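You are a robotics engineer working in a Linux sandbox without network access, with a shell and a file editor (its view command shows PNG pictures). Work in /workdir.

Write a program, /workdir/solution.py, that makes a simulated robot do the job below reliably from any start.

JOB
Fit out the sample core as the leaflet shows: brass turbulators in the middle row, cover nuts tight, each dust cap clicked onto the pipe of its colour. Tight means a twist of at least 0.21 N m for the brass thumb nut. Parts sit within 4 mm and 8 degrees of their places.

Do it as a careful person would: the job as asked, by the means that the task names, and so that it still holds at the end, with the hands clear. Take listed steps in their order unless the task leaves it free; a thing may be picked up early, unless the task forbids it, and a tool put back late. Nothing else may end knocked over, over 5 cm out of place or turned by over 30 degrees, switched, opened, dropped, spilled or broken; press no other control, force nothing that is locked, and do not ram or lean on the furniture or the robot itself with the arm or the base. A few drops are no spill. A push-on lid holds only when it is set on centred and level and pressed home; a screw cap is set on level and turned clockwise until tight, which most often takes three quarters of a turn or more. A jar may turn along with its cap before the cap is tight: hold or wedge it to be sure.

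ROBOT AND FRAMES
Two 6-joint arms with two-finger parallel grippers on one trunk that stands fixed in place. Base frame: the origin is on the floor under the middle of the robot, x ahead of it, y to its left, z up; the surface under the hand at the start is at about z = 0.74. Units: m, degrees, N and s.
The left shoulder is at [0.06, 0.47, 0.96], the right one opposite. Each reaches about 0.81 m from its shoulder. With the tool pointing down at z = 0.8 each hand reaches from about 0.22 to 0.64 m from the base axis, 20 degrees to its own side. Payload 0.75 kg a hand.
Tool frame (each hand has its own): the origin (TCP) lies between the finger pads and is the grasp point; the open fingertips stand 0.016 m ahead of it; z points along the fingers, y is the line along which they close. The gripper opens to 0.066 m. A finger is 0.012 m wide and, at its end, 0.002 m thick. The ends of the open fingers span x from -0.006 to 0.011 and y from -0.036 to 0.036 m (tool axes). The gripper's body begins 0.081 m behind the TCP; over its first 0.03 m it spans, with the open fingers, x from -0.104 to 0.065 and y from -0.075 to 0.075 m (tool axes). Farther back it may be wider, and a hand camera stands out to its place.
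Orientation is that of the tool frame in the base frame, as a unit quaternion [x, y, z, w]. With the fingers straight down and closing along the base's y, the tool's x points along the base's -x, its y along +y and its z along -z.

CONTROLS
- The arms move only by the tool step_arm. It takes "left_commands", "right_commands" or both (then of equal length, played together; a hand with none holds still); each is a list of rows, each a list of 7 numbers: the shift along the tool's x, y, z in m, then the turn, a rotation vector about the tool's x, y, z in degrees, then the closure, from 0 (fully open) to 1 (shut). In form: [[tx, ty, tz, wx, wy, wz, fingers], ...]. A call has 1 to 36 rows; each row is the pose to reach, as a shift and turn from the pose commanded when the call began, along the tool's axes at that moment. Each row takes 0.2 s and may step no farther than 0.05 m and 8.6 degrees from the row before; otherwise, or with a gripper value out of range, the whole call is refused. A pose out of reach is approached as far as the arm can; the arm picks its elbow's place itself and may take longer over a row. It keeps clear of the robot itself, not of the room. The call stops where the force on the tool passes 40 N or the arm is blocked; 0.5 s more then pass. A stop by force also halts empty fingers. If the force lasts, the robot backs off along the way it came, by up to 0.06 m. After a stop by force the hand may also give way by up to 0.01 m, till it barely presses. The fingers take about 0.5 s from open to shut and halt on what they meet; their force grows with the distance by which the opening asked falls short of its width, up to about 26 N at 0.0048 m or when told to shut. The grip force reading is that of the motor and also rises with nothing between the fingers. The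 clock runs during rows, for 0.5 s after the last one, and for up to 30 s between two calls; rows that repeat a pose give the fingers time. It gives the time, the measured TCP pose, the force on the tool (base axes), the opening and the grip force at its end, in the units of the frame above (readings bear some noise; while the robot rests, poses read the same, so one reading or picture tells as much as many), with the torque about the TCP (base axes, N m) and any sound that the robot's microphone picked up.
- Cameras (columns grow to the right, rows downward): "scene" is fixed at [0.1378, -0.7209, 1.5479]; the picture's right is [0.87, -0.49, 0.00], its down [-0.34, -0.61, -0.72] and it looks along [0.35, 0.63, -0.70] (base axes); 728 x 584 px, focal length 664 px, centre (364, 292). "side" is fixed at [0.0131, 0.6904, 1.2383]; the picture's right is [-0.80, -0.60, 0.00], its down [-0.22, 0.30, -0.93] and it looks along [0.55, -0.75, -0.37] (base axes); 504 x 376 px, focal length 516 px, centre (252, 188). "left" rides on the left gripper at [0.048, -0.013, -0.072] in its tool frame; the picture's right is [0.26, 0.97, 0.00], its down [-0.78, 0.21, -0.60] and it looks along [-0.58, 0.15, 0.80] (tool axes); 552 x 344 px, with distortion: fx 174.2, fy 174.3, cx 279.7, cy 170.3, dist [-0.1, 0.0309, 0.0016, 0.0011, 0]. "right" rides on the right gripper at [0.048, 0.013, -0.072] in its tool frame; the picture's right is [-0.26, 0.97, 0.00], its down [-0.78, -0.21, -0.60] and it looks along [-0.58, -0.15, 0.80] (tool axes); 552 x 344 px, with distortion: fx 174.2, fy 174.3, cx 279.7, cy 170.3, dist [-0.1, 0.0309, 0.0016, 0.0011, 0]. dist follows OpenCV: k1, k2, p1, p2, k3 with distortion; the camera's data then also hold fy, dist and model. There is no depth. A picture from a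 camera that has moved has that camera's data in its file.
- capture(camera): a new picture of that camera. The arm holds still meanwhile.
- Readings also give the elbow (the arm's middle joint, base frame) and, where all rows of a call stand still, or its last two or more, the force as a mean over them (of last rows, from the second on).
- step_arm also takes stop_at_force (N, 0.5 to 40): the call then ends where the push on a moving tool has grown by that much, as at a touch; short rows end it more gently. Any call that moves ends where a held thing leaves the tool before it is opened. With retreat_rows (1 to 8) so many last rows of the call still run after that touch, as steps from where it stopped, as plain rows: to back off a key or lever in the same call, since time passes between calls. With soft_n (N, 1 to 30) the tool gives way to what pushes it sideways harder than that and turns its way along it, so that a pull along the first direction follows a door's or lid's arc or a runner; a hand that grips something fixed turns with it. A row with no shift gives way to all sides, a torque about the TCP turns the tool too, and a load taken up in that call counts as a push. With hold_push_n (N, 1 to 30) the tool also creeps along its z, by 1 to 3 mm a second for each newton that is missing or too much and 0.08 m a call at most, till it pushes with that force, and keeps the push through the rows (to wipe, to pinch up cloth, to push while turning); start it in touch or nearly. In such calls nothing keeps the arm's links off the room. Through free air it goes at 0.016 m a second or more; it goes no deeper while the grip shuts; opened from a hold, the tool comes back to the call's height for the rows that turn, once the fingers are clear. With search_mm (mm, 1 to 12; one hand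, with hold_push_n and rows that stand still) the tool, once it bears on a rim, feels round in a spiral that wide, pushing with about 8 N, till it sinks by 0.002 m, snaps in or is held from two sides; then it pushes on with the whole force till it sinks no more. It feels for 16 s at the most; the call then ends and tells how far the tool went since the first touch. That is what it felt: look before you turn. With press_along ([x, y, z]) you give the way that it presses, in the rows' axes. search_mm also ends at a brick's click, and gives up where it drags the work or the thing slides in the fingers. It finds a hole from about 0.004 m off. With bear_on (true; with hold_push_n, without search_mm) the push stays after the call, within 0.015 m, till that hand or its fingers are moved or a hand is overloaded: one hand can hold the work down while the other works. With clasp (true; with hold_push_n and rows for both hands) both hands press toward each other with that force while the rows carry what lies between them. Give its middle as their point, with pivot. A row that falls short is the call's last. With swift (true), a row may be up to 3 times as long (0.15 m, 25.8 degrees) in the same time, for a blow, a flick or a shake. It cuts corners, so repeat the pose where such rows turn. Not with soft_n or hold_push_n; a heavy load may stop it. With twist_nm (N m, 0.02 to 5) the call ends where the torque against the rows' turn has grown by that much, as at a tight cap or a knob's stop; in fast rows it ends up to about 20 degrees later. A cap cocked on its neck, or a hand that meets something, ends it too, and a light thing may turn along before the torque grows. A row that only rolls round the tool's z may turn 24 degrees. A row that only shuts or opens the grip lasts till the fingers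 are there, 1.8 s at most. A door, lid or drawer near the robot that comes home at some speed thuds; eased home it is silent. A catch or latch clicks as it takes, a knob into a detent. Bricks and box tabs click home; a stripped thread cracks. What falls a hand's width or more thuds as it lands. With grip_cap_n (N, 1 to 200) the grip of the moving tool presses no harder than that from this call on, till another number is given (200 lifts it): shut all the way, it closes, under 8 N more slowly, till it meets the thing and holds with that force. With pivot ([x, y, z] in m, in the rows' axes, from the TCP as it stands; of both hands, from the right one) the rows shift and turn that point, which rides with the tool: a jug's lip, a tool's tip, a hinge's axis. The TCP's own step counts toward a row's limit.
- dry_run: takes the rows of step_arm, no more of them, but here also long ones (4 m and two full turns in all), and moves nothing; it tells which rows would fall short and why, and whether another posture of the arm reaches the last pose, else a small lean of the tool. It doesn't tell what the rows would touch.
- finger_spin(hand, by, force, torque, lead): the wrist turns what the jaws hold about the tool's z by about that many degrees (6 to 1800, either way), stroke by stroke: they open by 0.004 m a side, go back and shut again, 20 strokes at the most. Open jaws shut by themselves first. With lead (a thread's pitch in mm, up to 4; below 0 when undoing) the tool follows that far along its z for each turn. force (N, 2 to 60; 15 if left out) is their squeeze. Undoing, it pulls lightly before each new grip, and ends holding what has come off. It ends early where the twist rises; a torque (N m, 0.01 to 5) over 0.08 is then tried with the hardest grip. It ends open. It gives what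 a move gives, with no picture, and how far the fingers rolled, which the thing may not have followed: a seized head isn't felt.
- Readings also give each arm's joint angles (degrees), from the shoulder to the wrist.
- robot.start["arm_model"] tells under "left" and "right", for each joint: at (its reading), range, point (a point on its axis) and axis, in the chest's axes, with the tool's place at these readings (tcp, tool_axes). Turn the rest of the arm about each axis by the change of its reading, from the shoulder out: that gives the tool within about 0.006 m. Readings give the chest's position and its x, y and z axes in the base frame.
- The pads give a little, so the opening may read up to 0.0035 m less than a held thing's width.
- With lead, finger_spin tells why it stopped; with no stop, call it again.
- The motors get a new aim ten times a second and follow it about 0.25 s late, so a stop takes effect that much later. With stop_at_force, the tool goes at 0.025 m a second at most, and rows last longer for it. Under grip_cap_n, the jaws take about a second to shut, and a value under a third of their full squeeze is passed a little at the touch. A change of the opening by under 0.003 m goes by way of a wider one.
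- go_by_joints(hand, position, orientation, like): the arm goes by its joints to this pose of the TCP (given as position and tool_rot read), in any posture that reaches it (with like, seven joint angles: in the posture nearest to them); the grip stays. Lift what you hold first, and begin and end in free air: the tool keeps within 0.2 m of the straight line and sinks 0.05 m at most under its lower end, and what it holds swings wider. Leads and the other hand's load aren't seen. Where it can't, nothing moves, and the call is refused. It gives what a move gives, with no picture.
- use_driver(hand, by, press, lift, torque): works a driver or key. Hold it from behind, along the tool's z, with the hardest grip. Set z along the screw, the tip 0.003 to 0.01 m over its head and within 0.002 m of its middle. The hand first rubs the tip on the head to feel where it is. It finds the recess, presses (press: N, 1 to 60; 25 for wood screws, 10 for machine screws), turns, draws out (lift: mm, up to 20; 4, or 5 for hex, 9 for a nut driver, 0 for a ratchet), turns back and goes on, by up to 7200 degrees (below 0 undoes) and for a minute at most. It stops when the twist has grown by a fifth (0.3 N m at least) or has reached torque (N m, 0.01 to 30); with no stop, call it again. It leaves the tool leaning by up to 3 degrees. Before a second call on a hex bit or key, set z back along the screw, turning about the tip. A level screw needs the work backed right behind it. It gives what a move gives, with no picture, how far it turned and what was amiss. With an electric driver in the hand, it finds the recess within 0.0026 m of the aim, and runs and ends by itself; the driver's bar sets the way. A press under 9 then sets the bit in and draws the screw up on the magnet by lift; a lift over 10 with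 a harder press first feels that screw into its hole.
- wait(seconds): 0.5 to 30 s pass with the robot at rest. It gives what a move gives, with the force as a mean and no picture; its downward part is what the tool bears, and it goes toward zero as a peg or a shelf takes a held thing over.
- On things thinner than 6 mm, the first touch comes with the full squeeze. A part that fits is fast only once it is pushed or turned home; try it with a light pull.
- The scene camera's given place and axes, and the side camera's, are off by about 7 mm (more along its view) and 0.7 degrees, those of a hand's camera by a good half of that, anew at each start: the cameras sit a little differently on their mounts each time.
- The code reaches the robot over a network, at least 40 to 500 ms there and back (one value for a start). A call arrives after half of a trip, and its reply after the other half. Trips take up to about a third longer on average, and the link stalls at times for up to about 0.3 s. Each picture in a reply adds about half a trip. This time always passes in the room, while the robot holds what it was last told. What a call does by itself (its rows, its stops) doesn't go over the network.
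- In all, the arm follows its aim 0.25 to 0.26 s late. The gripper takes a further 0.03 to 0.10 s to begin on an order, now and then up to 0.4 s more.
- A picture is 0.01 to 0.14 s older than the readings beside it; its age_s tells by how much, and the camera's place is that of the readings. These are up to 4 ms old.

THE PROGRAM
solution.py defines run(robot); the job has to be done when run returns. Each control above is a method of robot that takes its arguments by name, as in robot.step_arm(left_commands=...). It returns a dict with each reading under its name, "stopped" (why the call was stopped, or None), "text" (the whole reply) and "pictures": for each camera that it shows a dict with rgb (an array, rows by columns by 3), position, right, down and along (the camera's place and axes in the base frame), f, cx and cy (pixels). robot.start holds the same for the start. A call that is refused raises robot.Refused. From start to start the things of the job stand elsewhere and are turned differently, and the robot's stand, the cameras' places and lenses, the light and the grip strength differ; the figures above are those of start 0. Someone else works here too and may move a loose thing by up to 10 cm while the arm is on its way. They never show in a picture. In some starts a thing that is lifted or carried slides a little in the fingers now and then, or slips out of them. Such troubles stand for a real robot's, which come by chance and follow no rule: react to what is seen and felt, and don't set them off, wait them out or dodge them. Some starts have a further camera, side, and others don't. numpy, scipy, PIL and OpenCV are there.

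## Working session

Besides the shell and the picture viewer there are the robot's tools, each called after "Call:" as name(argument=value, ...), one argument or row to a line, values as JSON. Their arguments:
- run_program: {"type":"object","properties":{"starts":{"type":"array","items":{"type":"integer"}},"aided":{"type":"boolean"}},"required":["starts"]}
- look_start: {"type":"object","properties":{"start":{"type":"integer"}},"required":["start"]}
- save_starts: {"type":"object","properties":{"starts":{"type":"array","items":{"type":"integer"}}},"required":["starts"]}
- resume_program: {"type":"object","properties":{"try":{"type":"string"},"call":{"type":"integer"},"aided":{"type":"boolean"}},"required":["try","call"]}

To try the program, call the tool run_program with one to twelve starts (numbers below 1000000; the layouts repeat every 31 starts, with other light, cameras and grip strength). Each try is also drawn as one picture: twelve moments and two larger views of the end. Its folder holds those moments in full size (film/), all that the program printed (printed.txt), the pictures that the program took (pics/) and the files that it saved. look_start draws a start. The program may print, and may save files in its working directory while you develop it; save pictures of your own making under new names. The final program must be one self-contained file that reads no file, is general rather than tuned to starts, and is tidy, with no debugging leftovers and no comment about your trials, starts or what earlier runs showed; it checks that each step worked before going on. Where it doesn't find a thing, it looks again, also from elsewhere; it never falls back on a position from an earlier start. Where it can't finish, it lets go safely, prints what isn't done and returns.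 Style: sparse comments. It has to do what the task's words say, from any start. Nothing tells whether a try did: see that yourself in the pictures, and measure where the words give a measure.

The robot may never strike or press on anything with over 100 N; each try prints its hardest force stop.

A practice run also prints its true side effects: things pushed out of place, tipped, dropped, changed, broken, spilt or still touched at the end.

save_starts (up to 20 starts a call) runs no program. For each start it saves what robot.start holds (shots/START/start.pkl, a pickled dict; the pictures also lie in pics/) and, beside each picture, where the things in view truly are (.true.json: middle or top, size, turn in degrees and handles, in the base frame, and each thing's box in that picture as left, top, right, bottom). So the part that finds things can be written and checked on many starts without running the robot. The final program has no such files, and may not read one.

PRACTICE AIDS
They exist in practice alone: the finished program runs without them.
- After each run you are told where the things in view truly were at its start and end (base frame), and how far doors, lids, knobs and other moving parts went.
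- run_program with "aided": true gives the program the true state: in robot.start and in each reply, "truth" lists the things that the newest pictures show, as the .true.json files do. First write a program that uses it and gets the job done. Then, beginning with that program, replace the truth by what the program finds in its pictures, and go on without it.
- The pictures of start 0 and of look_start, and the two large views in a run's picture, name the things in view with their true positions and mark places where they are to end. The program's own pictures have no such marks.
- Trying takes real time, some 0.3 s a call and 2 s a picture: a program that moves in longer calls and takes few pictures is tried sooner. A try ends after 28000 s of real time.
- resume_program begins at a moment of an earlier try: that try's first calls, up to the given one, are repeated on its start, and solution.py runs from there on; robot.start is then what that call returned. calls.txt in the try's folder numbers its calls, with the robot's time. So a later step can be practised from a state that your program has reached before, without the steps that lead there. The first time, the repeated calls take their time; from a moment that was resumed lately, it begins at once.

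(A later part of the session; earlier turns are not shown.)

```bash
cd /workdir; ls; wc -l src/*.py; cat x19.py; cat harness.py; cat mk.sh
```

```text
a1.py
arm0.py
blade.pkl
body.py
bundle.py
cam.py
corefits.pkl
cores.pkl
dev.py
ed.py
harness.py
head.py
hues.pkl
kin.py
kinfit.pkl
lg.sh
m1.py
m2.py
m3.py
m4.py
m5.py
mk.sh
mock.py
mont.py
nl.sh
nudge_old.txt
o0.txt
o1.txt
pics
runs
shots
solution.py
spots.pkl
src
src_bak1
src_bak2
start0
t1.py
t10.py
t11.py
t12.py
t13.py
t2.py
t20.py
t21.py
t22.py
t23.py
t24.py
t25.py
t26.py
t3.py
t30.py
t31.py
t32.py
t33.py
t34.py
t35.py
t36.py
t37.py
t38.py
t39.py
t4.py
t40.py
t41.py
t42.py
t43.py
t44.py
t45.py
t5.py
t50.py
t51.py
t52.py
t6.py
t60.py
t61.py
t62.py
t63.py
t64.py
t65.py
t66.py
t67.py
t68.py
t69.py
t7.py
t70.py
t71.py
t72.py
t73.py
t8.py
t9.py
v
x1.py
x10.py
x11.py
x12.py
x13.py
x14.py
x15.py
x16.py
x17.py
x18.py
x19.py
x2.py
x3.py
x4.py
x5.py
x6.py
x7.py
x8.py
  109 src/a_geo.py
  272 src/b_view.py
  269 src/c_parts.py
  414 src/d_arm.py
  227 src/e_bench.py
  207 src/f_turb.py
  177 src/g_plates.py
  316 src/h_small.py
   33 src/i_run.py
 2024 total
def body(robot):
    B=Bench(robot);L,R=B.arms
    B.calibrate(R);B.calibrate(L);B.find_rack()
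    G=Gasket(B);G.find();B.standing.append(block(G.T,HALF_SHEET,0));C=Cover(B);C.find();B.standing+=[block(C.T,HALF_COVER,0),block(C.T,(0,0),NOZZLE,NOZZLE_RADIUS)]
    B.find_rounds()
    rng=np.random.default_rng(int(robot.start['left_position'][0]*1e4))
    def move(F,part):
        cost,*plan=F.plan_move(part);PR('COST %.1f'%cost)
        if cost==np.inf:raise Trouble('no plan')
        F.pick(plan[0],*plan[1]);F.put_down(*plan[2]);F.arm.look();PR('  truth',TR(robot,F.kind.name.split()[-1]));return plan[2][0]
    for kind in(RED_CAP,THUMB_NUT,BLUE_CAP,THUMB_NUT):
        F=Fitting(B,kind,PIPES[0]);F.depth=10.5*MM if kind is THUMB_NUT else 9*MM
        def right():
            while True:
                part=max(B.find_round(kind),key=lambda p:p.turns)
                if not part.turns:return
                part=B.examine(part)
                if part.turns:move(F,part)
        def drop():
            part=B.find_round(kind)[0];lean=54*DEG;arm=min(B.arms,key=lambda a:norm(part.p-a.chain.shoulder))
            c,az=arm.face(part.p,F.grip(lean),B.all_blocks(part),lambda _:F.wide)
            F.pick(arm,part,az,lean);T=arm.tool;c=put(T,PAD);R=leaning(az,lean-rng.uniform(50,75)*DEG)
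            goal=frame(c-R@PAD-.01*Z,R)
            if arm.strain(goal)<20:arm.go(goal)
            arm.let_go(.05,.03);PR('DROPPED')
        try:
            B.persist(drop);B.persist(right);PR('RIGHTED',TR(robot,kind.name.split()[-1]))
        except Trouble as e:PR('FAILED',e)
run=_wrap(body)


# ---- development harness
import pickle as _pk, time as _tm, traceback as _tb
np.set_printoptions(precision=2, suppress=True, linewidth=220)
_F = open('log.txt', 'w'); _LOG = []; _MV = []; _N = [0]
def PR(*a): print('[%d]' % _N[0], *a, file=_F, flush=True)
class _Rb:
    def __init__(s, r): s.r = r; s.start = r.start; s.Refused = r.Refused; s.truth = r.start.get('truth')
    def __getattr__(s, k):
        f = getattr(s.r, k)
        def call(**kw):
            r = f(**kw); _N[0] += 1
            if r.get('truth'): s.truth = r['truth']
            if k != 'capture':
                ex = [l for l in r['text'].split('\n') if l and not l.startswith(('time_s', 'left_', 'right_', 'chest', 'left joints', 'right joints', 'truth', 'stops so far'))]
                if ex or r['stopped']: PR('   >>', k, r['stopped'], str(ex)[:500])
            return r
        return call
_look = Arm.look
def _l(s, *a, **k):
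    v = _look(s, *a, **k)
    _LOG.append(dict(n=_N[0], side=s.side, rgb=v.rgb, read=v.read, pose=v.pose, q=v.q, tool=s.tool, mount=s.mount, opening=s.opening, f=v.f, c=v.c, dist=v.dist, truth=getattr(s.robot, 'truth', None)))
    return v
Arm.look = _l
def _rec(s, q0, what, o=''):
    r = s.reply
    _MV.append(dict(n=_N[0], side=s.side, q0=q0, q=s.q, aim=s.aim, way=s.way.copy(), F=s.force, M=r[s.side + '_moment'], rows=what, op=s.opening, t=r['time_s']))
    PR('  mv', s.side[0], what, s.tool[:3, 3] * 1e3, 'q', np.round(s.q / DEG), 'lag', (s.aim - s.q) / DEG, 'F', s.force, 'M', r[s.side + '_moment'], 'op %.1f %.1f' % (s.opening * 1e3, r[s.side + '_gripper_force']), 't', r['time_s'], o or '')
_send, _swing = Arm.send, Arm.swing_to
def _s(s, aims, closure=None, **o):
    q0 = s.q; r = _send(s, aims, closure, **o); _rec(s, q0, len(aims), o); return r
def _sw(s, aim):
    q0 = s.q; r = _swing(s, aim); _rec(s, q0, 0); return r
Arm.send, Arm.swing_to = _s, _sw
_BENCH = []
_binit = Bench.__init__
def _bi(s, *a): _binit(s, *a); _BENCH.append(s)
Bench.__init__ = _bi
def _wrap(body):
    def run(robot):
        try: body(_Rb(robot))
        except Exception: PR(_tb.format_exc()); print(_tb.format_exc().strip().split("\n")[-1])
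        b = _BENCH[-1]
        for e in _LOG: e.pop('rgb')
        _pk.dump(dict(pics=_LOG, moves=_MV, core=b.core, arms={a.side: dict(offset=a.offset, mount=a.mount) for a in b.arms}), open('log.pkl', 'wb'))
    return run
#!/bin/bash
cd /workdir; cat src/[a-y]_*.py harness.py "$@" > solution.py; python -c "import ast;ast.parse(open('solution.py').read())"
```

```bash
cd /workdir; cat src/h_small.py src/i_run.py
```

```text
# ---------------------------------------------------------------- nuts and caps

PITCH, TIGHT = 1.25 * MM, 0.21
AZIMUTHS = np.arange(0, 360, 10) * DEG
FORWARD, BACKWARD = 54 * DEG, -36 * DEG


@functools.cache
def side_grip(lean, depth):
    """The tool's pose on an upright round thing, in the frame of its top face, with the fingertips this far down it."""
    T = tab_grip(lean)
    return frame(-(T[:3, :3] @ PAD) * (X + Y) + (T[2, 3] - TIP_GAP - depth) * Z, T[:3, :3])


def circling(radius):
    """A level path that winds out to a radius and back."""
    return [radius * np.sin(a / 4) ** 2 * heading(a) for a in np.linspace(0, 2 * TURN, 21 if radius else 1)]


class Fitting:
    """A nut or a cap on its way from the table to the top of a post; its frame is in its top face."""

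    def __init__(self, bench, kind, post):
        self.bench, self.kind, self.post = bench, kind, post
        self.top = put(bench.core, post)
        self.wide = 2 * kind.radius + 0.014
        self.arm = self.held = None

    def grip(self, lean):
        return side_grip(lean, self.depth)

    def grip_on(self, part, azimuth, lean):
        """The tool's pose on a part that is on the table."""
        tips = (self.kind.height - self.depth, self.kind.radius - 6.5 * MM, 2.5 * MM)[part.turns]
        return flat([*part.p[:2], TABLE + tips], azimuth) @ side_grip(lean, 0.0)

    def pick(self, arm, part, azimuth, lean):
        self.arm, bench = arm, self.bench
        bench.call_on(arm)
        arm.travel(shifted(self.grip_on(part, azimuth, lean), 0.04 * Z), bench.floor, self.wide)
        seen = bench.confirm(part, arm.look(), True)
        bench.lying.remove(seen)
        azimuth += wrap(seen.yaw - part.yaw)
        arm.dock(self.grip_on(seen, azimuth, lean), [PAD], np.array([26, 14, 5, 0]) * MM, 0.8 * MM, 2)
        T = seen.T if seen.turns == 1 else Loose(self.kind, seen.p, azimuth, seen.turns).T
        across = put(inv(arm.tool) @ T, self.kind.rims)[:, 1]
        self.held = shifted(arm.take(T, self.kind.rims, np.ptp(across) - MM), -(across.min() + across.max()) / 2 * Y)
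        arm.go(shifted(arm.tool, 0.04 * Z), pace=0.012, hold=0)

    def hover(self, goal):
        """Brings the tool over a pose, and makes sure how the part lies in the fingers."""
        arm = self.arm
        arm.travel(shifted(goal, 0.025 * Z), self.bench.floor)
        view, T = arm.look(), inv(arm.mount) @ self.held
        across = np.maximum(1 - unit(inv(T)[:3, 3]) ** 2, 0.25)
        sigma = np.r_[across * (2 * MM, 0.4 * MM, 2 * MM), 0.5 * DEG, 2 * DEG, 1e-3]
        fits = [refine(view, self.kind.model, start, sigma)
                for start in (T, search(view, self.kind.model, T, np.diag(1.5 * sigma), MM, 200))]
        self.held = arm.mount @ max(fits, key=lambda fit: fit.count + 5 * (fit is fits[0])).T
        view.hide(put(inv(arm.mount) @ self.held, self.kind.rims), 2)
        return view

    def over(self, p, azimuth):
        """The tool's pose that stands the held part on a point."""
        return flat(p + self.kind.height * Z, azimuth) @ inv(self.held)

    def put_down(self, part, azimuth, lean):
        R = leaning(azimuth, lean)

        def goal():
            return frame(part.p - R @ put(self.held, -self.kind.wall / 2 * Z), R)

        self.hover(goal())
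        self.arm.dock(goal(), [PAD], np.array([14, 6, 1, -2, -3]) * MM, 3 * MM, 0)
        self.arm.let_go(self.wide, 0.04)
        self.bench.remember(part)

    def ways_to_move(self, part, righting):
        """Azimuth and lean of each grip on a part, the lean to put it down with, and how it lies to the hand then."""
        carries = [] if righting else [(lean, lean) for lean in np.linspace(BACKWARD, FORWARD, 11)]
        for azimuth in part.yaw + np.arange(4) * TURN / 4 if part.turns == 1 else AZIMUTHS:
            for lean, after in [(BACKWARD, FORWARD), (FORWARD, BACKWARD)] + carries:
                x, y, z = np.rint(rot((lean - after) * Y) @ rot(-azimuth * Z) @ part.T[:3, 2]).astype(int)
                if lean == after or 1 - z < part.turns:
                    yield azimuth, lean, after, np.arctan2(y, x), 1 - z

    def plan_move(self, part):
        """How to bring a part to a free place; one that has fallen over is given a quarter turn on the way, if it can be."""
        blocks = self.bench.all_blocks(part)
        place = self.bench.free_place(blocks)

        def effort(arm, part, azimuth, lean):
            return arm.effort(self.grip_on(part, azimuth, lean), self.wide, blocks) + ((lean - 20 * DEG) / (50 * DEG)) ** 2

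        @functools.cache
        def sequel(yaw, turns):
            return 8 + best(Loose(self.kind, place, yaw, turns), True)[0] if turns else 0

        @functools.cache
        def ending(arm, lean, skew, turns):
            ends = [(effort(arm, end, azimuth, lean), end, azimuth)
                    for azimuth in AZIMUTHS for end in [Loose(self.kind, place, azimuth + skew, turns)]]
            return min(((cost + sequel(round(end.yaw % TURN, 6) * (turns == 1), turns), end, azimuth, lean)
                        for cost, end, azimuth in ends if cost < np.inf), key=lambda end: end[0], default=(np.inf,))

        def best(part, righting):
            picks = [(effort(arm, part, azimuth, lean), arm, (part, azimuth, lean), then)
                     for arm in self.bench.arms for azimuth, lean, *then in self.ways_to_move(part, righting)]
            return min(((cost + end[0], arm, pick, end[1:]) for cost, arm, pick, then in picks if cost < np.inf
                        for end in [ending(arm, *then)]), key=lambda plan: plan[0], default=(np.inf,))

        return best(part, False)

    def fetch(self):
        """Picks the part up with the arm and the lean that suit its place, and gives the azimuth to begin with.

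        A part that has fallen over, or that only the other arm reaches, is first set upright between the arms.
        """
        bench = self.bench
        bench.find_round(self.kind)
        ends = {(arm, lean): self.way_on(arm, lean) for arm in bench.arms for lean in LEANS}
        least = min(cost for cost, _ in ends.values())
        if least == np.inf:
            raise Trouble("the place of the %s is out of reach" % self.kind.name)
        for moves in range(5):
            parts = bench.find_round(self.kind)
            plans = [(cost + first, (arm, part, pick, lean), azimuth) for (arm, lean), (cost, azimuth) in ends.items()
                     if cost < least + 8 for part in parts if not part.turns
                     for first, pick in [arm.face(part.p + self.kind.wall / 2 * Z, self.grip(lean),
                                                  bench.all_blocks(part), lambda _: self.wide)]]
            cost, pick, azimuth = min(plans, key=lambda plan: plan[0], default=(np.inf, None, None))
            if cost < least + 10 or moves and cost < np.inf:
                self.pick(*pick)
                return azimuth
            parts = [bench.examine(part) if part.turns else part for part in parts]
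            cost, *plan = min((self.plan_move(part) for part in parts), key=lambda plan: plan[0])
            if cost == np.inf:
                break
            self.pick(plan[0], *plan[1])
            self.put_down(*plan[2])
        raise Trouble("the %s is out of reach" % self.kind.name)

    def approach(self, azimuth):
        """Lowers the held part until it all but touches the post."""
        seat = frame((GASKET + COVER) * Z)
        cover = appears(self.hover(self.over(self.top, azimuth)), covered_model, self.bench.core @ seat)
        if cover is not None:
            self.top = put(cover @ inv(seat), self.post)
        self.arm.dock(self.over(self.top, azimuth), put(self.held, [-self.kind.height * Z]),
                      np.array([16, 10, 6, 4]) * MM, 0.5 * MM, 3)
        self.arm.go(self.over(self.top - MM * Z, azimuth), pace=0.003, hold=1, lag=KEPT)

    def rub(self, radius, azimuth, force):
        """Circles the held part on the post's top, bearing lightly on it."""
        self.arm.go(*[self.over(self.top + d - MM * Z, azimuth) for d in circling(radius)], pace=0.003, lag=KEPT, press=force)

    def foot(self):
        """Where the held part's foot is, from the post's top."""
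        return put(self.arm.tool @ self.held, -self.kind.height * Z) - self.top


class Nut(Fitting):
    depth, turned = 10.5 * MM, None

    def arc(self, arm, lean):
        """The azimuths through which the hand can swing about the stud, clockwise."""
        blocks, runs = self.bench.all_blocks(), [[]]
        for azimuth in arm.bearing(self.top) + np.arange(66, -67, -6) * DEG:
            T = flat(self.top + 6 * MM * Z, azimuth) @ self.grip(lean)
            if arm.strain(shifted(T, 0.012 * Z)) < 3.3 and arm.crowding(T, self.wide, blocks) < 1:
                runs[-1].append(azimuth)
            else:
                runs.append([])
        return max(runs, key=len)

    def way_on(self, arm, lean):
        arc = self.arc(arm, lean)
        return (200 / len(arc) + (lean / (40 * DEG)) ** 2, arc) if len(arc) > 9 else (np.inf, None)

    def holds(self, azimuth):
        """Whether the stud keeps the nut from being shifted sideways."""
        feet = []
        for side in (1, -1, 0):
            self.arm.go(self.over(self.top + 5 * MM * side * heading(azimuth + TURN / 4), azimuth), pace=0.003, lag=KEPT)
            feet.append(self.foot())
        self.note('span %.1f' % (norm(feet[0] - feet[1]) / MM))
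        return norm(feet[0] - feet[1]) < 5.5 * MM

    def start(self, arc):
        """Sets the nut on the stud, and turns it until the thread has taken it."""
        arm = self.arm
        for radius in np.array([0, 2.5, 3.5, 3, 4.5]) * MM:
            self.approach(arc[0])
            self.rub(radius, arc[0], 2.5)
            arm.follow(arm.joints([self.over(self.top - MM * Z, azimuth) for azimuth in arc]), press=2.5)
            self.note('first')
            if self.holds(arc[-1]):
                self.turned = arc[0] - arc[-1]
                return arm.let_go(self.wide - 0.003)
        raise Trouble("a thumb nut does not take the thread")

    def stroke(self, arc, lean, twist):
        """Grips the nut at the start of an arc and turns it through that; True if this twist stops it."""
        arm, grip = self.arm, self.grip(lean)
        middle = self.top + (NUT - min(PITCH * self.turned / TURN, STUD - GASKET - COVER - MM) - MM) * Z
        now = arc[0] - (arc[0] + 0.5 - yaw_of(arm.tool @ inv(grip))) % TURN + 0.5
        back = np.linspace(now, arc[0], 2 + int(abs(now - arc[0]) / (7 * DEG)))
        arm.follow(arm.joints([flat(middle + MM * Z, azimuth) @ grip for azimuth in back]), 1 - (self.wide - 0.003) / OPEN)
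        arm.grip(0, rows=3)
        if abs(arm.opening - 2 * NUT_RADIUS) > 6 * MM:
            self.turned = None
            raise Slipped("the thumb nut is not on its stud")
        A = arm.tool @ inv(grip)
        arm.follow(arm.joints([flat(middle, azimuth) @ grip for azimuth in arc[1:]]), hold=1, twist_nm=twist)
        B, stopped = arm.tool @ inv(grip), "torque" in (arm.stopped or "")
        turn = wrap(yaw_of(A) - yaw_of(B))
        self.turned += turn
        if turn > 40 * DEG and not stopped:  # the gripped nut leads the hand round the stud's true axis
            R = rot(-turn * Z)[:2, :2]
            axis = np.linalg.solve(np.eye(2) - R, B[:2, 3] - R @ A[:2, 3])
            self.top[:2] += 0.6 * np.clip(axis - self.top[:2], -3 * MM, 3 * MM)
        self.note('stroke %.0f %.0f %s %.2f' % (self.turned / DEG, turn / DEG, stopped, twist))
        arm.grip(self.wide - 0.003, rows=2)
        return stopped

    def tighten(self):
        """Runs the nut down in long strokes, tightens it in short ones, and makes sure of the twist."""
        lean = min(LEANS, key=lambda lean: self.way_on(self.arm, lean)[0])
        arc = self.arc(self.arm, lean)
        if self.arm.tool[2, 3] > self.top[2] + 0.03:
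            self.arm.travel(flat(self.top + NUT * Z, arc[0]) @ self.grip(lean), self.bench.floor, self.wide)
        shorts = [np.linspace(arc[0], arc[0] - 34 * DEG, 10) - ahead for ahead in np.array([0, 10, 20]) * DEG]
        while self.turned < 6.05 * TURN:
            if self.stroke(arc, lean, 0.15) and self.turned > 5.6 * TURN:
                break
        for _ in range(4):
            for short in 2 * shorts:
                self.stroke(short, lean, 0.5)
            if any(self.stroke(short, lean, TIGHT + 0.02) for short in shorts):
                return
        raise Trouble("a thumb nut does not get tight")

    def fit(self):
        if self.turned is None:
            self.start(self.fetch())
        self.tighten()
        self.arm.let_go(self.wide, 0.04)
        self.bench.wanted.remove(self.kind)
        self.bench.standing.append(block(frame(self.top), (0, 0), 7 * MM, NUT_RADIUS))


class Cap(Fitting):
    depth, way = 9 * MM, None

    def __init__(self, bench, kind):
        super().__init__(bench, kind, bench.pipe_for(kind))

    def way_on(self, arm, lean):
        cost, azimuth = arm.face(self.top + 4 * MM * Z, self.grip(lean), self.bench.all_blocks(), lambda _: self.wide)
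        return cost + (lean / (35 * DEG)) ** 2, azimuth

    def slip_on(self, azimuth):
        """Lowers the cap over the pipe, circling lightly while it rests on the rim."""
        for radius in np.array([0, 2, 3, 4, 5]) * MM:
            self.rub(radius, azimuth, 3)
            self.note('slip')
            if self.foot()[2] < -3 * MM:
                self.arm.go(self.over(self.top - 10 * MM * Z, azimuth), pace=0.003, lag=KEPT, press=2)
                self.note('on')
                if self.foot()[2] < -6.5 * MM:
                    return True
        return False

    def press(self, forces):
        """Presses down ever harder until the cap snaps on, or the hand slides."""
        arm, start = self.arm, self.arm.tool
        arm.heard = ""
        for force in forces:
            arm.push(force)
            self.note('press %d' % force)
            if "snap" in arm.heard or norm((arm.tool - start)[:3, 3]) > 7 * MM:
                break
        arm.push(0)
        self.note('eased')

    def clicked(self):
        return self.arm.heard.rfind("snap") > self.arm.heard.rfind("pop")

    def thumb(self, azimuth, lean):
        """Presses on the cap's top with the shut fingertips."""
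        arm = self.arm
        goal = tip_grip(self.top + (CAP - 12 * MM) * Z, azimuth, lean, 0.0)
        arm.travel(shifted(goal, 0.02 * Z), self.top[2] + 0.02, 0.0)
        arm.dock(goal, [PINCH], np.array([12, 6, 2, -2]) * MM, 2 * MM, 0)
        self.press((10, 16, 22, 28, 34))
        arm.go(shifted(arm.tool, 0.04 * Z), pace=0.012)

    def set_on(self, azimuth):
        for _ in range(3):
            self.approach(azimuth)
            if self.slip_on(azimuth):
                self.press((8, 12, 16, 20, 24))
                self.arm.let_go(self.wide - 0.004, 0.04)
                return azimuth, np.arccos(-self.held[2, 2])
        raise Trouble("the %s does not go over its pipe" % self.kind.name)

    def fit(self):
        if self.way is None:
            self.way = self.set_on(self.fetch())
            self.bench.wanted.remove(self.kind)
        if not self.clicked():
            self.thumb(*self.way)
        if not self.clicked():
            raise Trouble("the %s is on its pipe, but no click was heard" % self.kind.name)


# ---------------------------------------------------------------- the job

def run(robot):
    bench = Bench(robot)

    def calibrate():
        for arm in bench.arms[::-1]:
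            bench.persist(lambda: bench.calibrate(arm))

    stages = [
        [("finding the core", calibrate)],
        [("turbulators", lambda: Turbulators(bench).fit())],
        [("gasket", lambda: bench.persist(Gasket(bench).fit))],
        [("cover", lambda: bench.persist(Cover(bench).fit))],
        [(side + " thumb nut", lambda stud=stud: bench.persist(Nut(bench, THUMB_NUT, stud + STUD * Z).fit))
         for side, stud in zip(("right", "left"), STUDS[::-1])],
        [(kind.name, lambda kind=kind: bench.persist(Cap(bench, kind).fit)) for kind in (RED_CAP, BLUE_CAP)]]
    undone = []
    for stage in stages:
        if undone:
            undone += [name for name, _ in stage]
            continue
        for name, step in stage:
            try:
                step()
            except (Trouble, robot.Refused) as trouble:
                print("%s: %s" % (name, trouble))
                undone.append(name)
    with contextlib.suppress(Trouble, robot.Refused):
        bench.park(bench.busy)
    print("Not done: " + ", ".join(undone) if undone else "The core is fitted out.")
```

```bash
cd /workdir; cat src/a_geo.py src/b_view.py
```

```text
"""Fits out the sample core: turbulators, gasket, cover, thumb nuts and dust caps.

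The joints are soft and the readings are off, so every grasp and every seating is steered by
the hand's camera: edge models of the parts are fitted to its pictures.
"""
import contextlib
import functools

import cv2
import numpy as np
from scipy.spatial import ConvexHull
from scipy.spatial.transform import Rotation

MM = 1e-3
DEG = np.pi / 180
TURN = 2 * np.pi
X, Y, Z = np.eye(3)


class Trouble(Exception):
    """A step did not work out."""


class Slipped(Trouble):
    """A part has left the fingers, or was not where they closed."""


# ---------------------------------------------------------------- frames

def rot(w):
    return cv2.Rodrigues(np.asarray(w, float))[0]


def rotvec(R):
    return Rotation.from_matrix(R).as_rotvec()


def squared_up(M):
    u, _, v = np.linalg.svd(np.asarray(M, float))
    return u @ v


def frame(p=(0, 0, 0), R=np.eye(3)):
    T = np.eye(4)
    T[:3, :3], T[:3, 3] = R, p
    return T


def flat(p, yaw=0.0):
    return frame(p, rot(Z * yaw))


def inv(T):
    return frame(-T[:3, :3].T @ T[:3, 3], T[:3, :3].T)


def put(T, P):
    return np.asarray(P, float) @ T[:3, :3].T + T[:3, 3]


def twist(x):
    return frame(x[:3], rot(x[3:]))


def untwist(T):
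    return np.r_[T[:3, 3], rotvec(T[:3, :3])]


def shifted(T, d):
    return frame(T[:3, 3] + d, T[:3, :3])


def yaw_of(T):
    return np.arctan2(T[1, 0], T[0, 0])


def levelled(T):
    return flat(T[:3, 3], yaw_of(T))


def tilt_of(T):
    return np.arccos(np.clip(T[2, 2], -1, 1))


def wrap(a, period=2 * np.pi):
    return (a + period / 2) % period - period / 2


def unit(v):
    return v / np.maximum(np.linalg.norm(v, axis=-1, keepdims=True), 1e-12)


def norm(v):
    return float(np.linalg.norm(v))


def heading(a):
    return np.array([np.cos(a), np.sin(a), 0.0])


def leaning(azimuth, lean):
    """Tool axes: fingers down, leaning toward the azimuth, closing level, camera underneath."""
    return rot(Z * azimuth) @ rot(-Y * lean) @ np.diag([-1.0, 1, -1])


def sigmas(shift, turn):
    return np.r_[np.ones(3) * shift, np.ones(3) * turn]


# ---------------------------------------------------------------- pictures and edge fitting

LIGHT, WARM, GREEN, RED, BLUE, YELLOW, ANY = range(7)
HUES = np.array([[0.3, 0.4, 0.3], [1.0, -0.6, -0.4], [-1.0, 1.0, 0.0], [1.0, -1.0, 0.0],
                 [-0.5, -0.5, 1.0], [0.7, 0.3, -1.0], [0, 0, 0]], np.float32)


def logs(light):
    return np.log(light + 0.006) / 2.2


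def fallen(step, hue, fall):
    """How much of the expected fall in hue a step in colour shows."""
    size = np.linalg.norm(step @ HUES[:3].T * np.float32([1, 2, 2]), axis=-1) if np.any(hue == ANY) else 0
    return np.where(hue == ANY, size, np.sum(step * HUES[hue], -1)) / fall


class View:
    """One picture, with its lens and its camera's place: as read, and as best known."""

    def __init__(self, pic):
        self.rgb = np.ascontiguousarray(pic["rgb"])
        self.read = frame(pic["position"], squared_up(np.transpose([pic["right"], pic["down"], pic["along"]])))
        self.pose = self.read
        self.f = np.array([pic["f"], pic.get("fy", pic["f"])], float)
        self.c = np.array([pic["cx"], pic["cy"]], float) - 0.5
        self.dist = np.array(pic.get("dist", np.zeros(5)), float)
        self.size = np.array(self.rgb.shape[1::-1])
        self.hidden = np.zeros(self.rgb.shape[:2], np.uint8)
        self.light = (self.rgb.astype(np.float32) / 255) ** 2.2
        self.softened = logs(cv2.GaussianBlur(self.light, (0, 0), 0.6))

    def project(self, P):
        z = np.maximum(P[..., 2], 1e-3)
        x, y = np.clip(P[..., 0] / z, -3, 3), np.clip(P[..., 1] / z, -3, 3)
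        k1, k2, p1, p2, k3 = self.dist
        r = x * x + y * y
        g = 1 + r * (k1 + r * (k2 + r * k3))
        bent = np.stack([x * g + 2 * p1 * x * y + p2 * (r + 2 * x * x),
                         y * g + p1 * (r + 2 * y * y) + 2 * p2 * x * y], -1)
        return bent * self.f + self.c

    def rays(self, uv):
        K = np.array([[self.f[0], 0, self.c[0]], [0, self.f[1], self.c[1]], [0, 0, 1]])
        uv = np.asarray(uv, float)
        n = cv2.undistortPointsIter(uv.reshape(-1, 1, 2), K, self.dist, None, None, (3, 40, 1e-8))
        return np.concatenate([n.reshape(uv.shape), np.ones(uv.shape[:-1] + (1,))], -1)

    def sees(self, uv, margin=3):
        inside = np.all((uv > margin) & (uv < self.size - 1 - margin), -1)
        i = np.clip(np.rint(uv).astype(int), 0, self.size - 1)
        return inside & (self.hidden[i[..., 1], i[..., 0]] == 0)

    def hide(self, P, margin=1):
        """Marks as hidden what lies behind the hull of these points (camera frame)."""
        uv = np.clip(self.project(P[P[:, 2] > 2 * MM]), -2000, 2000)
        if len(uv) > 2:
            hull = cv2.convexHull(np.rint(uv * 8).astype(np.int32))
            cv2.fillConvexPoly(self.hidden, hull, 1, shift=3)
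            cv2.polylines(self.hidden, [hull], True, 1, 2 * margin + 1, shift=3)

    def sample(self, uv, picture=None):
        m = uv.reshape(len(uv), -1, 2).astype(np.float32)
        got = cv2.remap(self.light if picture is None else picture, m, None, cv2.INTER_LINEAR,
                        borderMode=cv2.BORDER_REPLICATE)
        return got.reshape(uv.shape[:-1] + (3,))

    def plan_view(self, T, half, step):
        """The plane z = 0 of T (in the camera's frame) seen square on; rows run along its x."""
        xs, ys = (np.arange(-h, h + step / 2, step) for h in half)
        grid = np.stack(np.broadcast_arrays(xs[:, None], ys[None, :], 0.0), -1)
        uv = self.project(put(T, grid))
        return self.sample(uv), self.sees(uv, 1), grid


class Edges:
    """Points on a model's outlines, each with its tangent, its outward side and the hue that falls there."""

    def __init__(self):
        self.parts = []

    def add(self, P, tangent, out, hue, fall, tag=0):
        n = len(P)
        if n:
            self.parts.append(np.column_stack([P, np.broadcast_to(tangent, (n, 3)), np.broadcast_to(out, (n, 3)),
                                               np.full(n, hue), np.full(n, fall), np.full(n, tag)]))

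    def line(self, a, b, out, hue, fall, step=5 * MM, tag=0):
        a, b = np.asarray(a, float), np.asarray(b, float)
        n = max(2, int(norm(b - a) / step))
        self.add(a + (np.arange(n)[:, None] + 0.5) / n * (b - a), unit(b - a), out, hue, fall, tag)

    def circle(self, centre, radius, hue, fall, n=20, facing=None, tag=0):
        a = (np.arange(n) + 0.5) * 2 * np.pi / n
        out = np.column_stack([np.cos(a), np.sin(a), np.zeros(n)])
        if facing is not None:
            out = out[out @ unit(facing * (X + Y)) > 0.15]
        self.add(np.asarray(centre) + radius * out, np.cross(Z, out), out, hue, fall, tag)

    def slab(self, eye, half, low, high, hue, fall, step=5 * MM, window=False, tag=0):
        """The outline of a flat box, or of a window in one, seen from above."""
        for out, along, d, w in ((X, Y, *half), (-X, Y, *half), (Y, X, *half[::-1]), (-Y, X, *half[::-1])):
            near = (eye @ out > d) != window
            mid = d * out + (low if near else high) * Z
            ends = (w - 2 * MM) * along
            self.line(mid - ends, mid + ends, -out if window else out, hue, fall, step, tag)

    def done(self):
        e = np.vstack(self.parts)
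        self.P, self.tangent, self.out = e[:, :3], e[:, 3:6], e[:, 6:9]
        self.hue, self.fall, self.tag = e[:, 9].astype(int), e[:, 10], e[:, 11].astype(int)
        return self


class Fit:
    """A model's pose in the camera's frame, and how much of its outline was found."""

    def __init__(self, T, found, shown, tag, rms, cov):
        self.T, self.found, self.shown, self.tag, self.rms, self.cov = T, found, shown, tag, rms, cov
        self.count = int(found.sum())
        self.share = self.count / max(int(shown.sum()), 1)


def edges_of(model, T):
    return model(inv(T)[:3, 3]).done()


def find_edges(view, T, e, reach):
    """Looks across each model edge for the nearest fitting step in its hue."""
    P = put(T, e.P)
    uv = view.project(P)
    along = unit(view.project(P + 1e-4 * e.tangent @ T[:3, :3].T) - uv)
    across = np.column_stack([-along[:, 1], along[:, 0]])
    across *= np.sign(np.sum(across * (view.project(P + 1e-4 * e.out @ T[:3, :3].T) - uv), 1))[:, None]
    shown = view.sees(uv) & view.sees(uv + 1.5 * across) & view.sees(uv - 1.5 * across) & (P[:, 2] > 0.01)
    s = np.arange(-np.ceil(reach) - 4, np.ceil(reach) + 4.1, 0.5)
    line = uv[:, None] + s[:, None] * across[:, None]
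    light = sum(view.sample(line + k * along[:, None]) for k in (-0.8, 0, 0.8)) / 3
    c = logs(light)
    drop = np.zeros(c.shape[:2])
    drop[:, 3:-3] = fallen((c[:, :-6] + c[:, 1:-5] + c[:, 2:-4] - c[:, 4:-2] - c[:, 5:-1] - c[:, 6:]) / 3,
                           e.hue[:, None], e.fall[:, None])
    peak = (drop >= np.roll(drop, 1, 1)) & (drop > np.roll(drop, -1, 1)) & (drop > 0.2) & (np.abs(s) < reach + 1)
    merit = np.minimum(drop, 1.0) * np.exp(-0.5 * (s / (0.8 * reach)) ** 2) * peak
    k, rows = merit.argmax(1), np.arange(len(P))
    offset = s[k]
    for _ in range(2):  # the edge lies where the light is halfway between that of its two sides
        mid = np.rint((offset - s[0]) / 0.5).astype(int)
        near = light[rows[:, None], np.clip(mid[:, None] + np.arange(-5, 6), 0, len(s) - 1)]
        a, b = near[:, :2].mean(1), near[:, -2:].mean(1)
        w = np.where(e.hue[:, None] == ANY, unit(logs(a) - logs(b)), HUES[e.hue]) / ((a + b) / 2 + 0.006)
        span = np.sum((a - b) * w, 1)
        part = np.einsum("nsc,nc->ns", near[:, 2:-2] - b[:, None], w) / np.where(abs(span) > 1e-3, span, 1)[:, None]
        offset = np.clip(s[0] + 0.5 * (mid + np.clip(part, 0, 1).sum(1) - 3.5), s[k] - 1.5, s[k] + 1.5)
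    found = shown & (merit[rows, k] > 0) & view.sees(uv + offset[:, None] * across)
    return uv + offset[:, None] * across, across, np.minimum(drop[rows, k], 1.0) * found, shown


def refine(view, model, T, sigma, reaches=(5, 3, 2, 1.5), prior=None):
    """Gauss-Newton fit of a model's pose to the edges in a picture; sigma is how well the prior is known."""
    prior = T if prior is None else prior
    sigma = np.maximum(sigma, 1e-7)
    for reach in reaches:
        e = edges_of(model, T)
        target, across, strength, shown = find_edges(view, T, e, reach)
        for scale in (0.5 * reach, 0.3 * reach, 0.25 * reach):
            uv = view.project(put(T, e.P))
            miss = np.sum((target - uv) * across, 1)
            J = np.column_stack([np.sum((view.project(put(T @ twist(d), e.P)) - uv) * across, 1) / 1e-6
                                 for d in np.eye(6) * 1e-6])
            w = strength / (1 + (miss / scale) ** 2) ** 2 / (0.5 + 0.5 * scale) ** 2
            H = J.T @ (J * w[:, None]) + np.diag(sigma ** -2.0)
            T = T @ twist(np.linalg.solve(H, J.T @ (w * miss) + untwist(inv(T) @ prior) / sigma ** 2))
    miss = np.sum((target - view.project(put(T, e.P))) * across, 1)
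    found = (strength > 0.25) & (np.abs(miss) < 0.9)
    rms = float(np.sqrt(np.mean(miss[found] ** 2))) if found.any() else 9.0
    return Fit(T, found, shown, e.tag, rms, np.linalg.inv(H))


def contrast(view, e, T, moves, gap, pick=slice(None)):
    """How well each of a model's edge points lies on an edge of the picture, for many moves of a pose."""
    P = np.stack([e.P[pick] - gap * e.out[pick], e.P[pick] + gap * e.out[pick]]).reshape(-1, 3)
    R = T[:3, :3] @ Rotation.from_rotvec(moves[:, 3:]).as_matrix()
    Q = P.astype(np.float32) @ R.transpose(0, 2, 1).astype(np.float32) + put(T, moves[:, :3])[:, None]
    uv = view.project(Q).reshape(len(moves), 2, -1, 2)
    value = view.sample(uv, view.softened)
    gain = fallen(value[:, 0] - value[:, 1], e.hue[pick], e.fall[pick])
    gain = np.where(e.hue[pick] == ANY, np.tanh(gain), np.clip(gain, -0.5, 1))
    return np.where(view.sees(uv, 1).all(1), gain, 0.25)


def search(view, model, T, draw, gap=2.5 * MM, count=700, rounds=5):
    """Coarse search: poses drawn about T are bred toward the best contrast across the model's edges."""
    rng = np.random.default_rng(0)
    e = edges_of(model, T)
    uv = view.project(put(T, e.P))
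    pick = np.flatnonzero(np.all((uv > -40) & (uv < view.size + 40), 1))
    if len(pick) < 8:
        return T
    pick = rng.permutation(pick)[:140]
    z = rng.normal(size=(3 * count, draw.shape[1]))
    z[0] = 0
    for k in range(rounds):
        score = contrast(view, e, T, z @ draw.T, gap, pick).sum(1) - 0.5 * np.sum(z * z, 1)
        best = z[np.argsort(-score)[:max(3, 24 >> k)]]
        z = best[rng.integers(len(best), size=count)] + rng.normal(size=(count, z.shape[1])) * 0.3 * 0.62 ** k
        z[:len(best)] = best
    return T @ twist(draw @ best[0])


def match(view, model, T, sigma, gap, count=300):
    """The best pose near T for a model whose edges may have any hue, and how clear its outline is there."""
    T = search(view, model, T, np.diag(sigma), gap, count)
    return T, float(contrast(view, edges_of(model, T), T, np.zeros((1, 6)), gap).mean())


def spread(T, sigma, swing):
    """Columns that span where a thing may appear: its own doubt, and the camera's swinging about the hand."""
    R, p = T[:3, :3], T[:3, 3] - 0.09 * Z
    return np.column_stack([np.diag(sigma)] + [swing * np.r_[R.T @ np.cross(a, p), R.T @ a] for a in np.eye(3)])


def appears(view, model, T, share=0.5):
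    """Where a level thing that is expected at T appears to lie from the arm's present posture."""
    T = inv(view.pose) @ T
    T = search(view, model, T, spread(T, sigmas(2.5 * MM, DEG) * (1, 1, 1, 0.1, 0.1, 1), 0.3 * DEG), 1.5 * MM, 400)
    fit = refine(view, model, T, sigmas(4 * MM, 0.5 * DEG), (3, 2, 1.5))
    return view.pose @ fit.T if fit.count > 60 and fit.share > share else None


def scan(view, model, centre, half, yaws, gap=4 * MM, step=2.5 * MM, keep=4):
    """Slides a flat model over a level patch of the room and gives its likeliest places."""
    pad = int(0.14 / step)
    light, seen, grid = view.plan_view(inv(view.pose) @ frame(centre), np.add(half, pad * step), step)
    hues = logs(cv2.GaussianBlur(light, (0, 0), 0.8)) @ HUES.T
    hues[~seen] = np.nan
    hues = np.ascontiguousarray(hues.transpose(2, 0, 1))
    rows, cols = np.subtract(seen.shape, 2 * pad)
    best, turn = np.full((rows, cols), -1e9), np.zeros((rows, cols))
    for yaw in yaws:
        e = edges_of(model, flat(-Z, yaw))
        pick = np.flatnonzero(np.abs(e.P[:, 2]) < 5 * MM)
        score = np.zeros((rows, cols), np.float32)
        for n in pick[::1 + len(pick) // 110]:
            (a, b), (c, d) = (pad + np.rint(put(flat(0, yaw), e.P[n] + g * e.out[n])[:2] / step).astype(int)
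                              for g in (-gap, gap))
            gain = (hues[e.hue[n], a:a + rows, b:b + cols] - hues[e.hue[n], c:c + rows, d:d + cols]) / e.fall[n]
            score += np.nan_to_num(np.clip(gain, -0.5, 1), nan=0.1)
        turn[score > best] = yaw
        best = np.maximum(best, score)
    places = []
    for _ in range(keep):
        i, j = np.unravel_index(best.argmax(), best.shape)
        places.append(flat(centre + grid[i + pad, j + pad], turn[i, j]))
        best[max(i - 5, 0):i + 6, max(j - 5, 0):j + 6] = -1e9
    return places


def tone(view, P):
    uv = view.project(put(inv(view.pose), P))
    seen = view.sees(uv, 1)
    return np.median(logs(view.sample(uv[seen][None]))[0] @ HUES.T, 0) if seen.mean() > 0.4 else None


def spots(view, hue, centre, half, keep=8):
    """Where a level patch of the room shows small spots of a hue."""
    light, seen, grid = view.plan_view(inv(view.pose) @ frame(centre), half, 2 * MM)
    value = logs(light) @ HUES[hue]
    value = np.where(seen, value - np.median(value[seen] if seen.any() else 0), 0).astype(np.float32)
    score = cv2.GaussianBlur(value, (0, 0), 3) - cv2.GaussianBlur(value, (0, 0), 9)
    peaks = np.argwhere((score == cv2.dilate(score, np.ones((9, 9)))) & (score > 0.08))
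    return [centre + grid[i, j] for i, j in sorted(peaks, key=lambda peak: -score[tuple(peak)])[:keep]]
```

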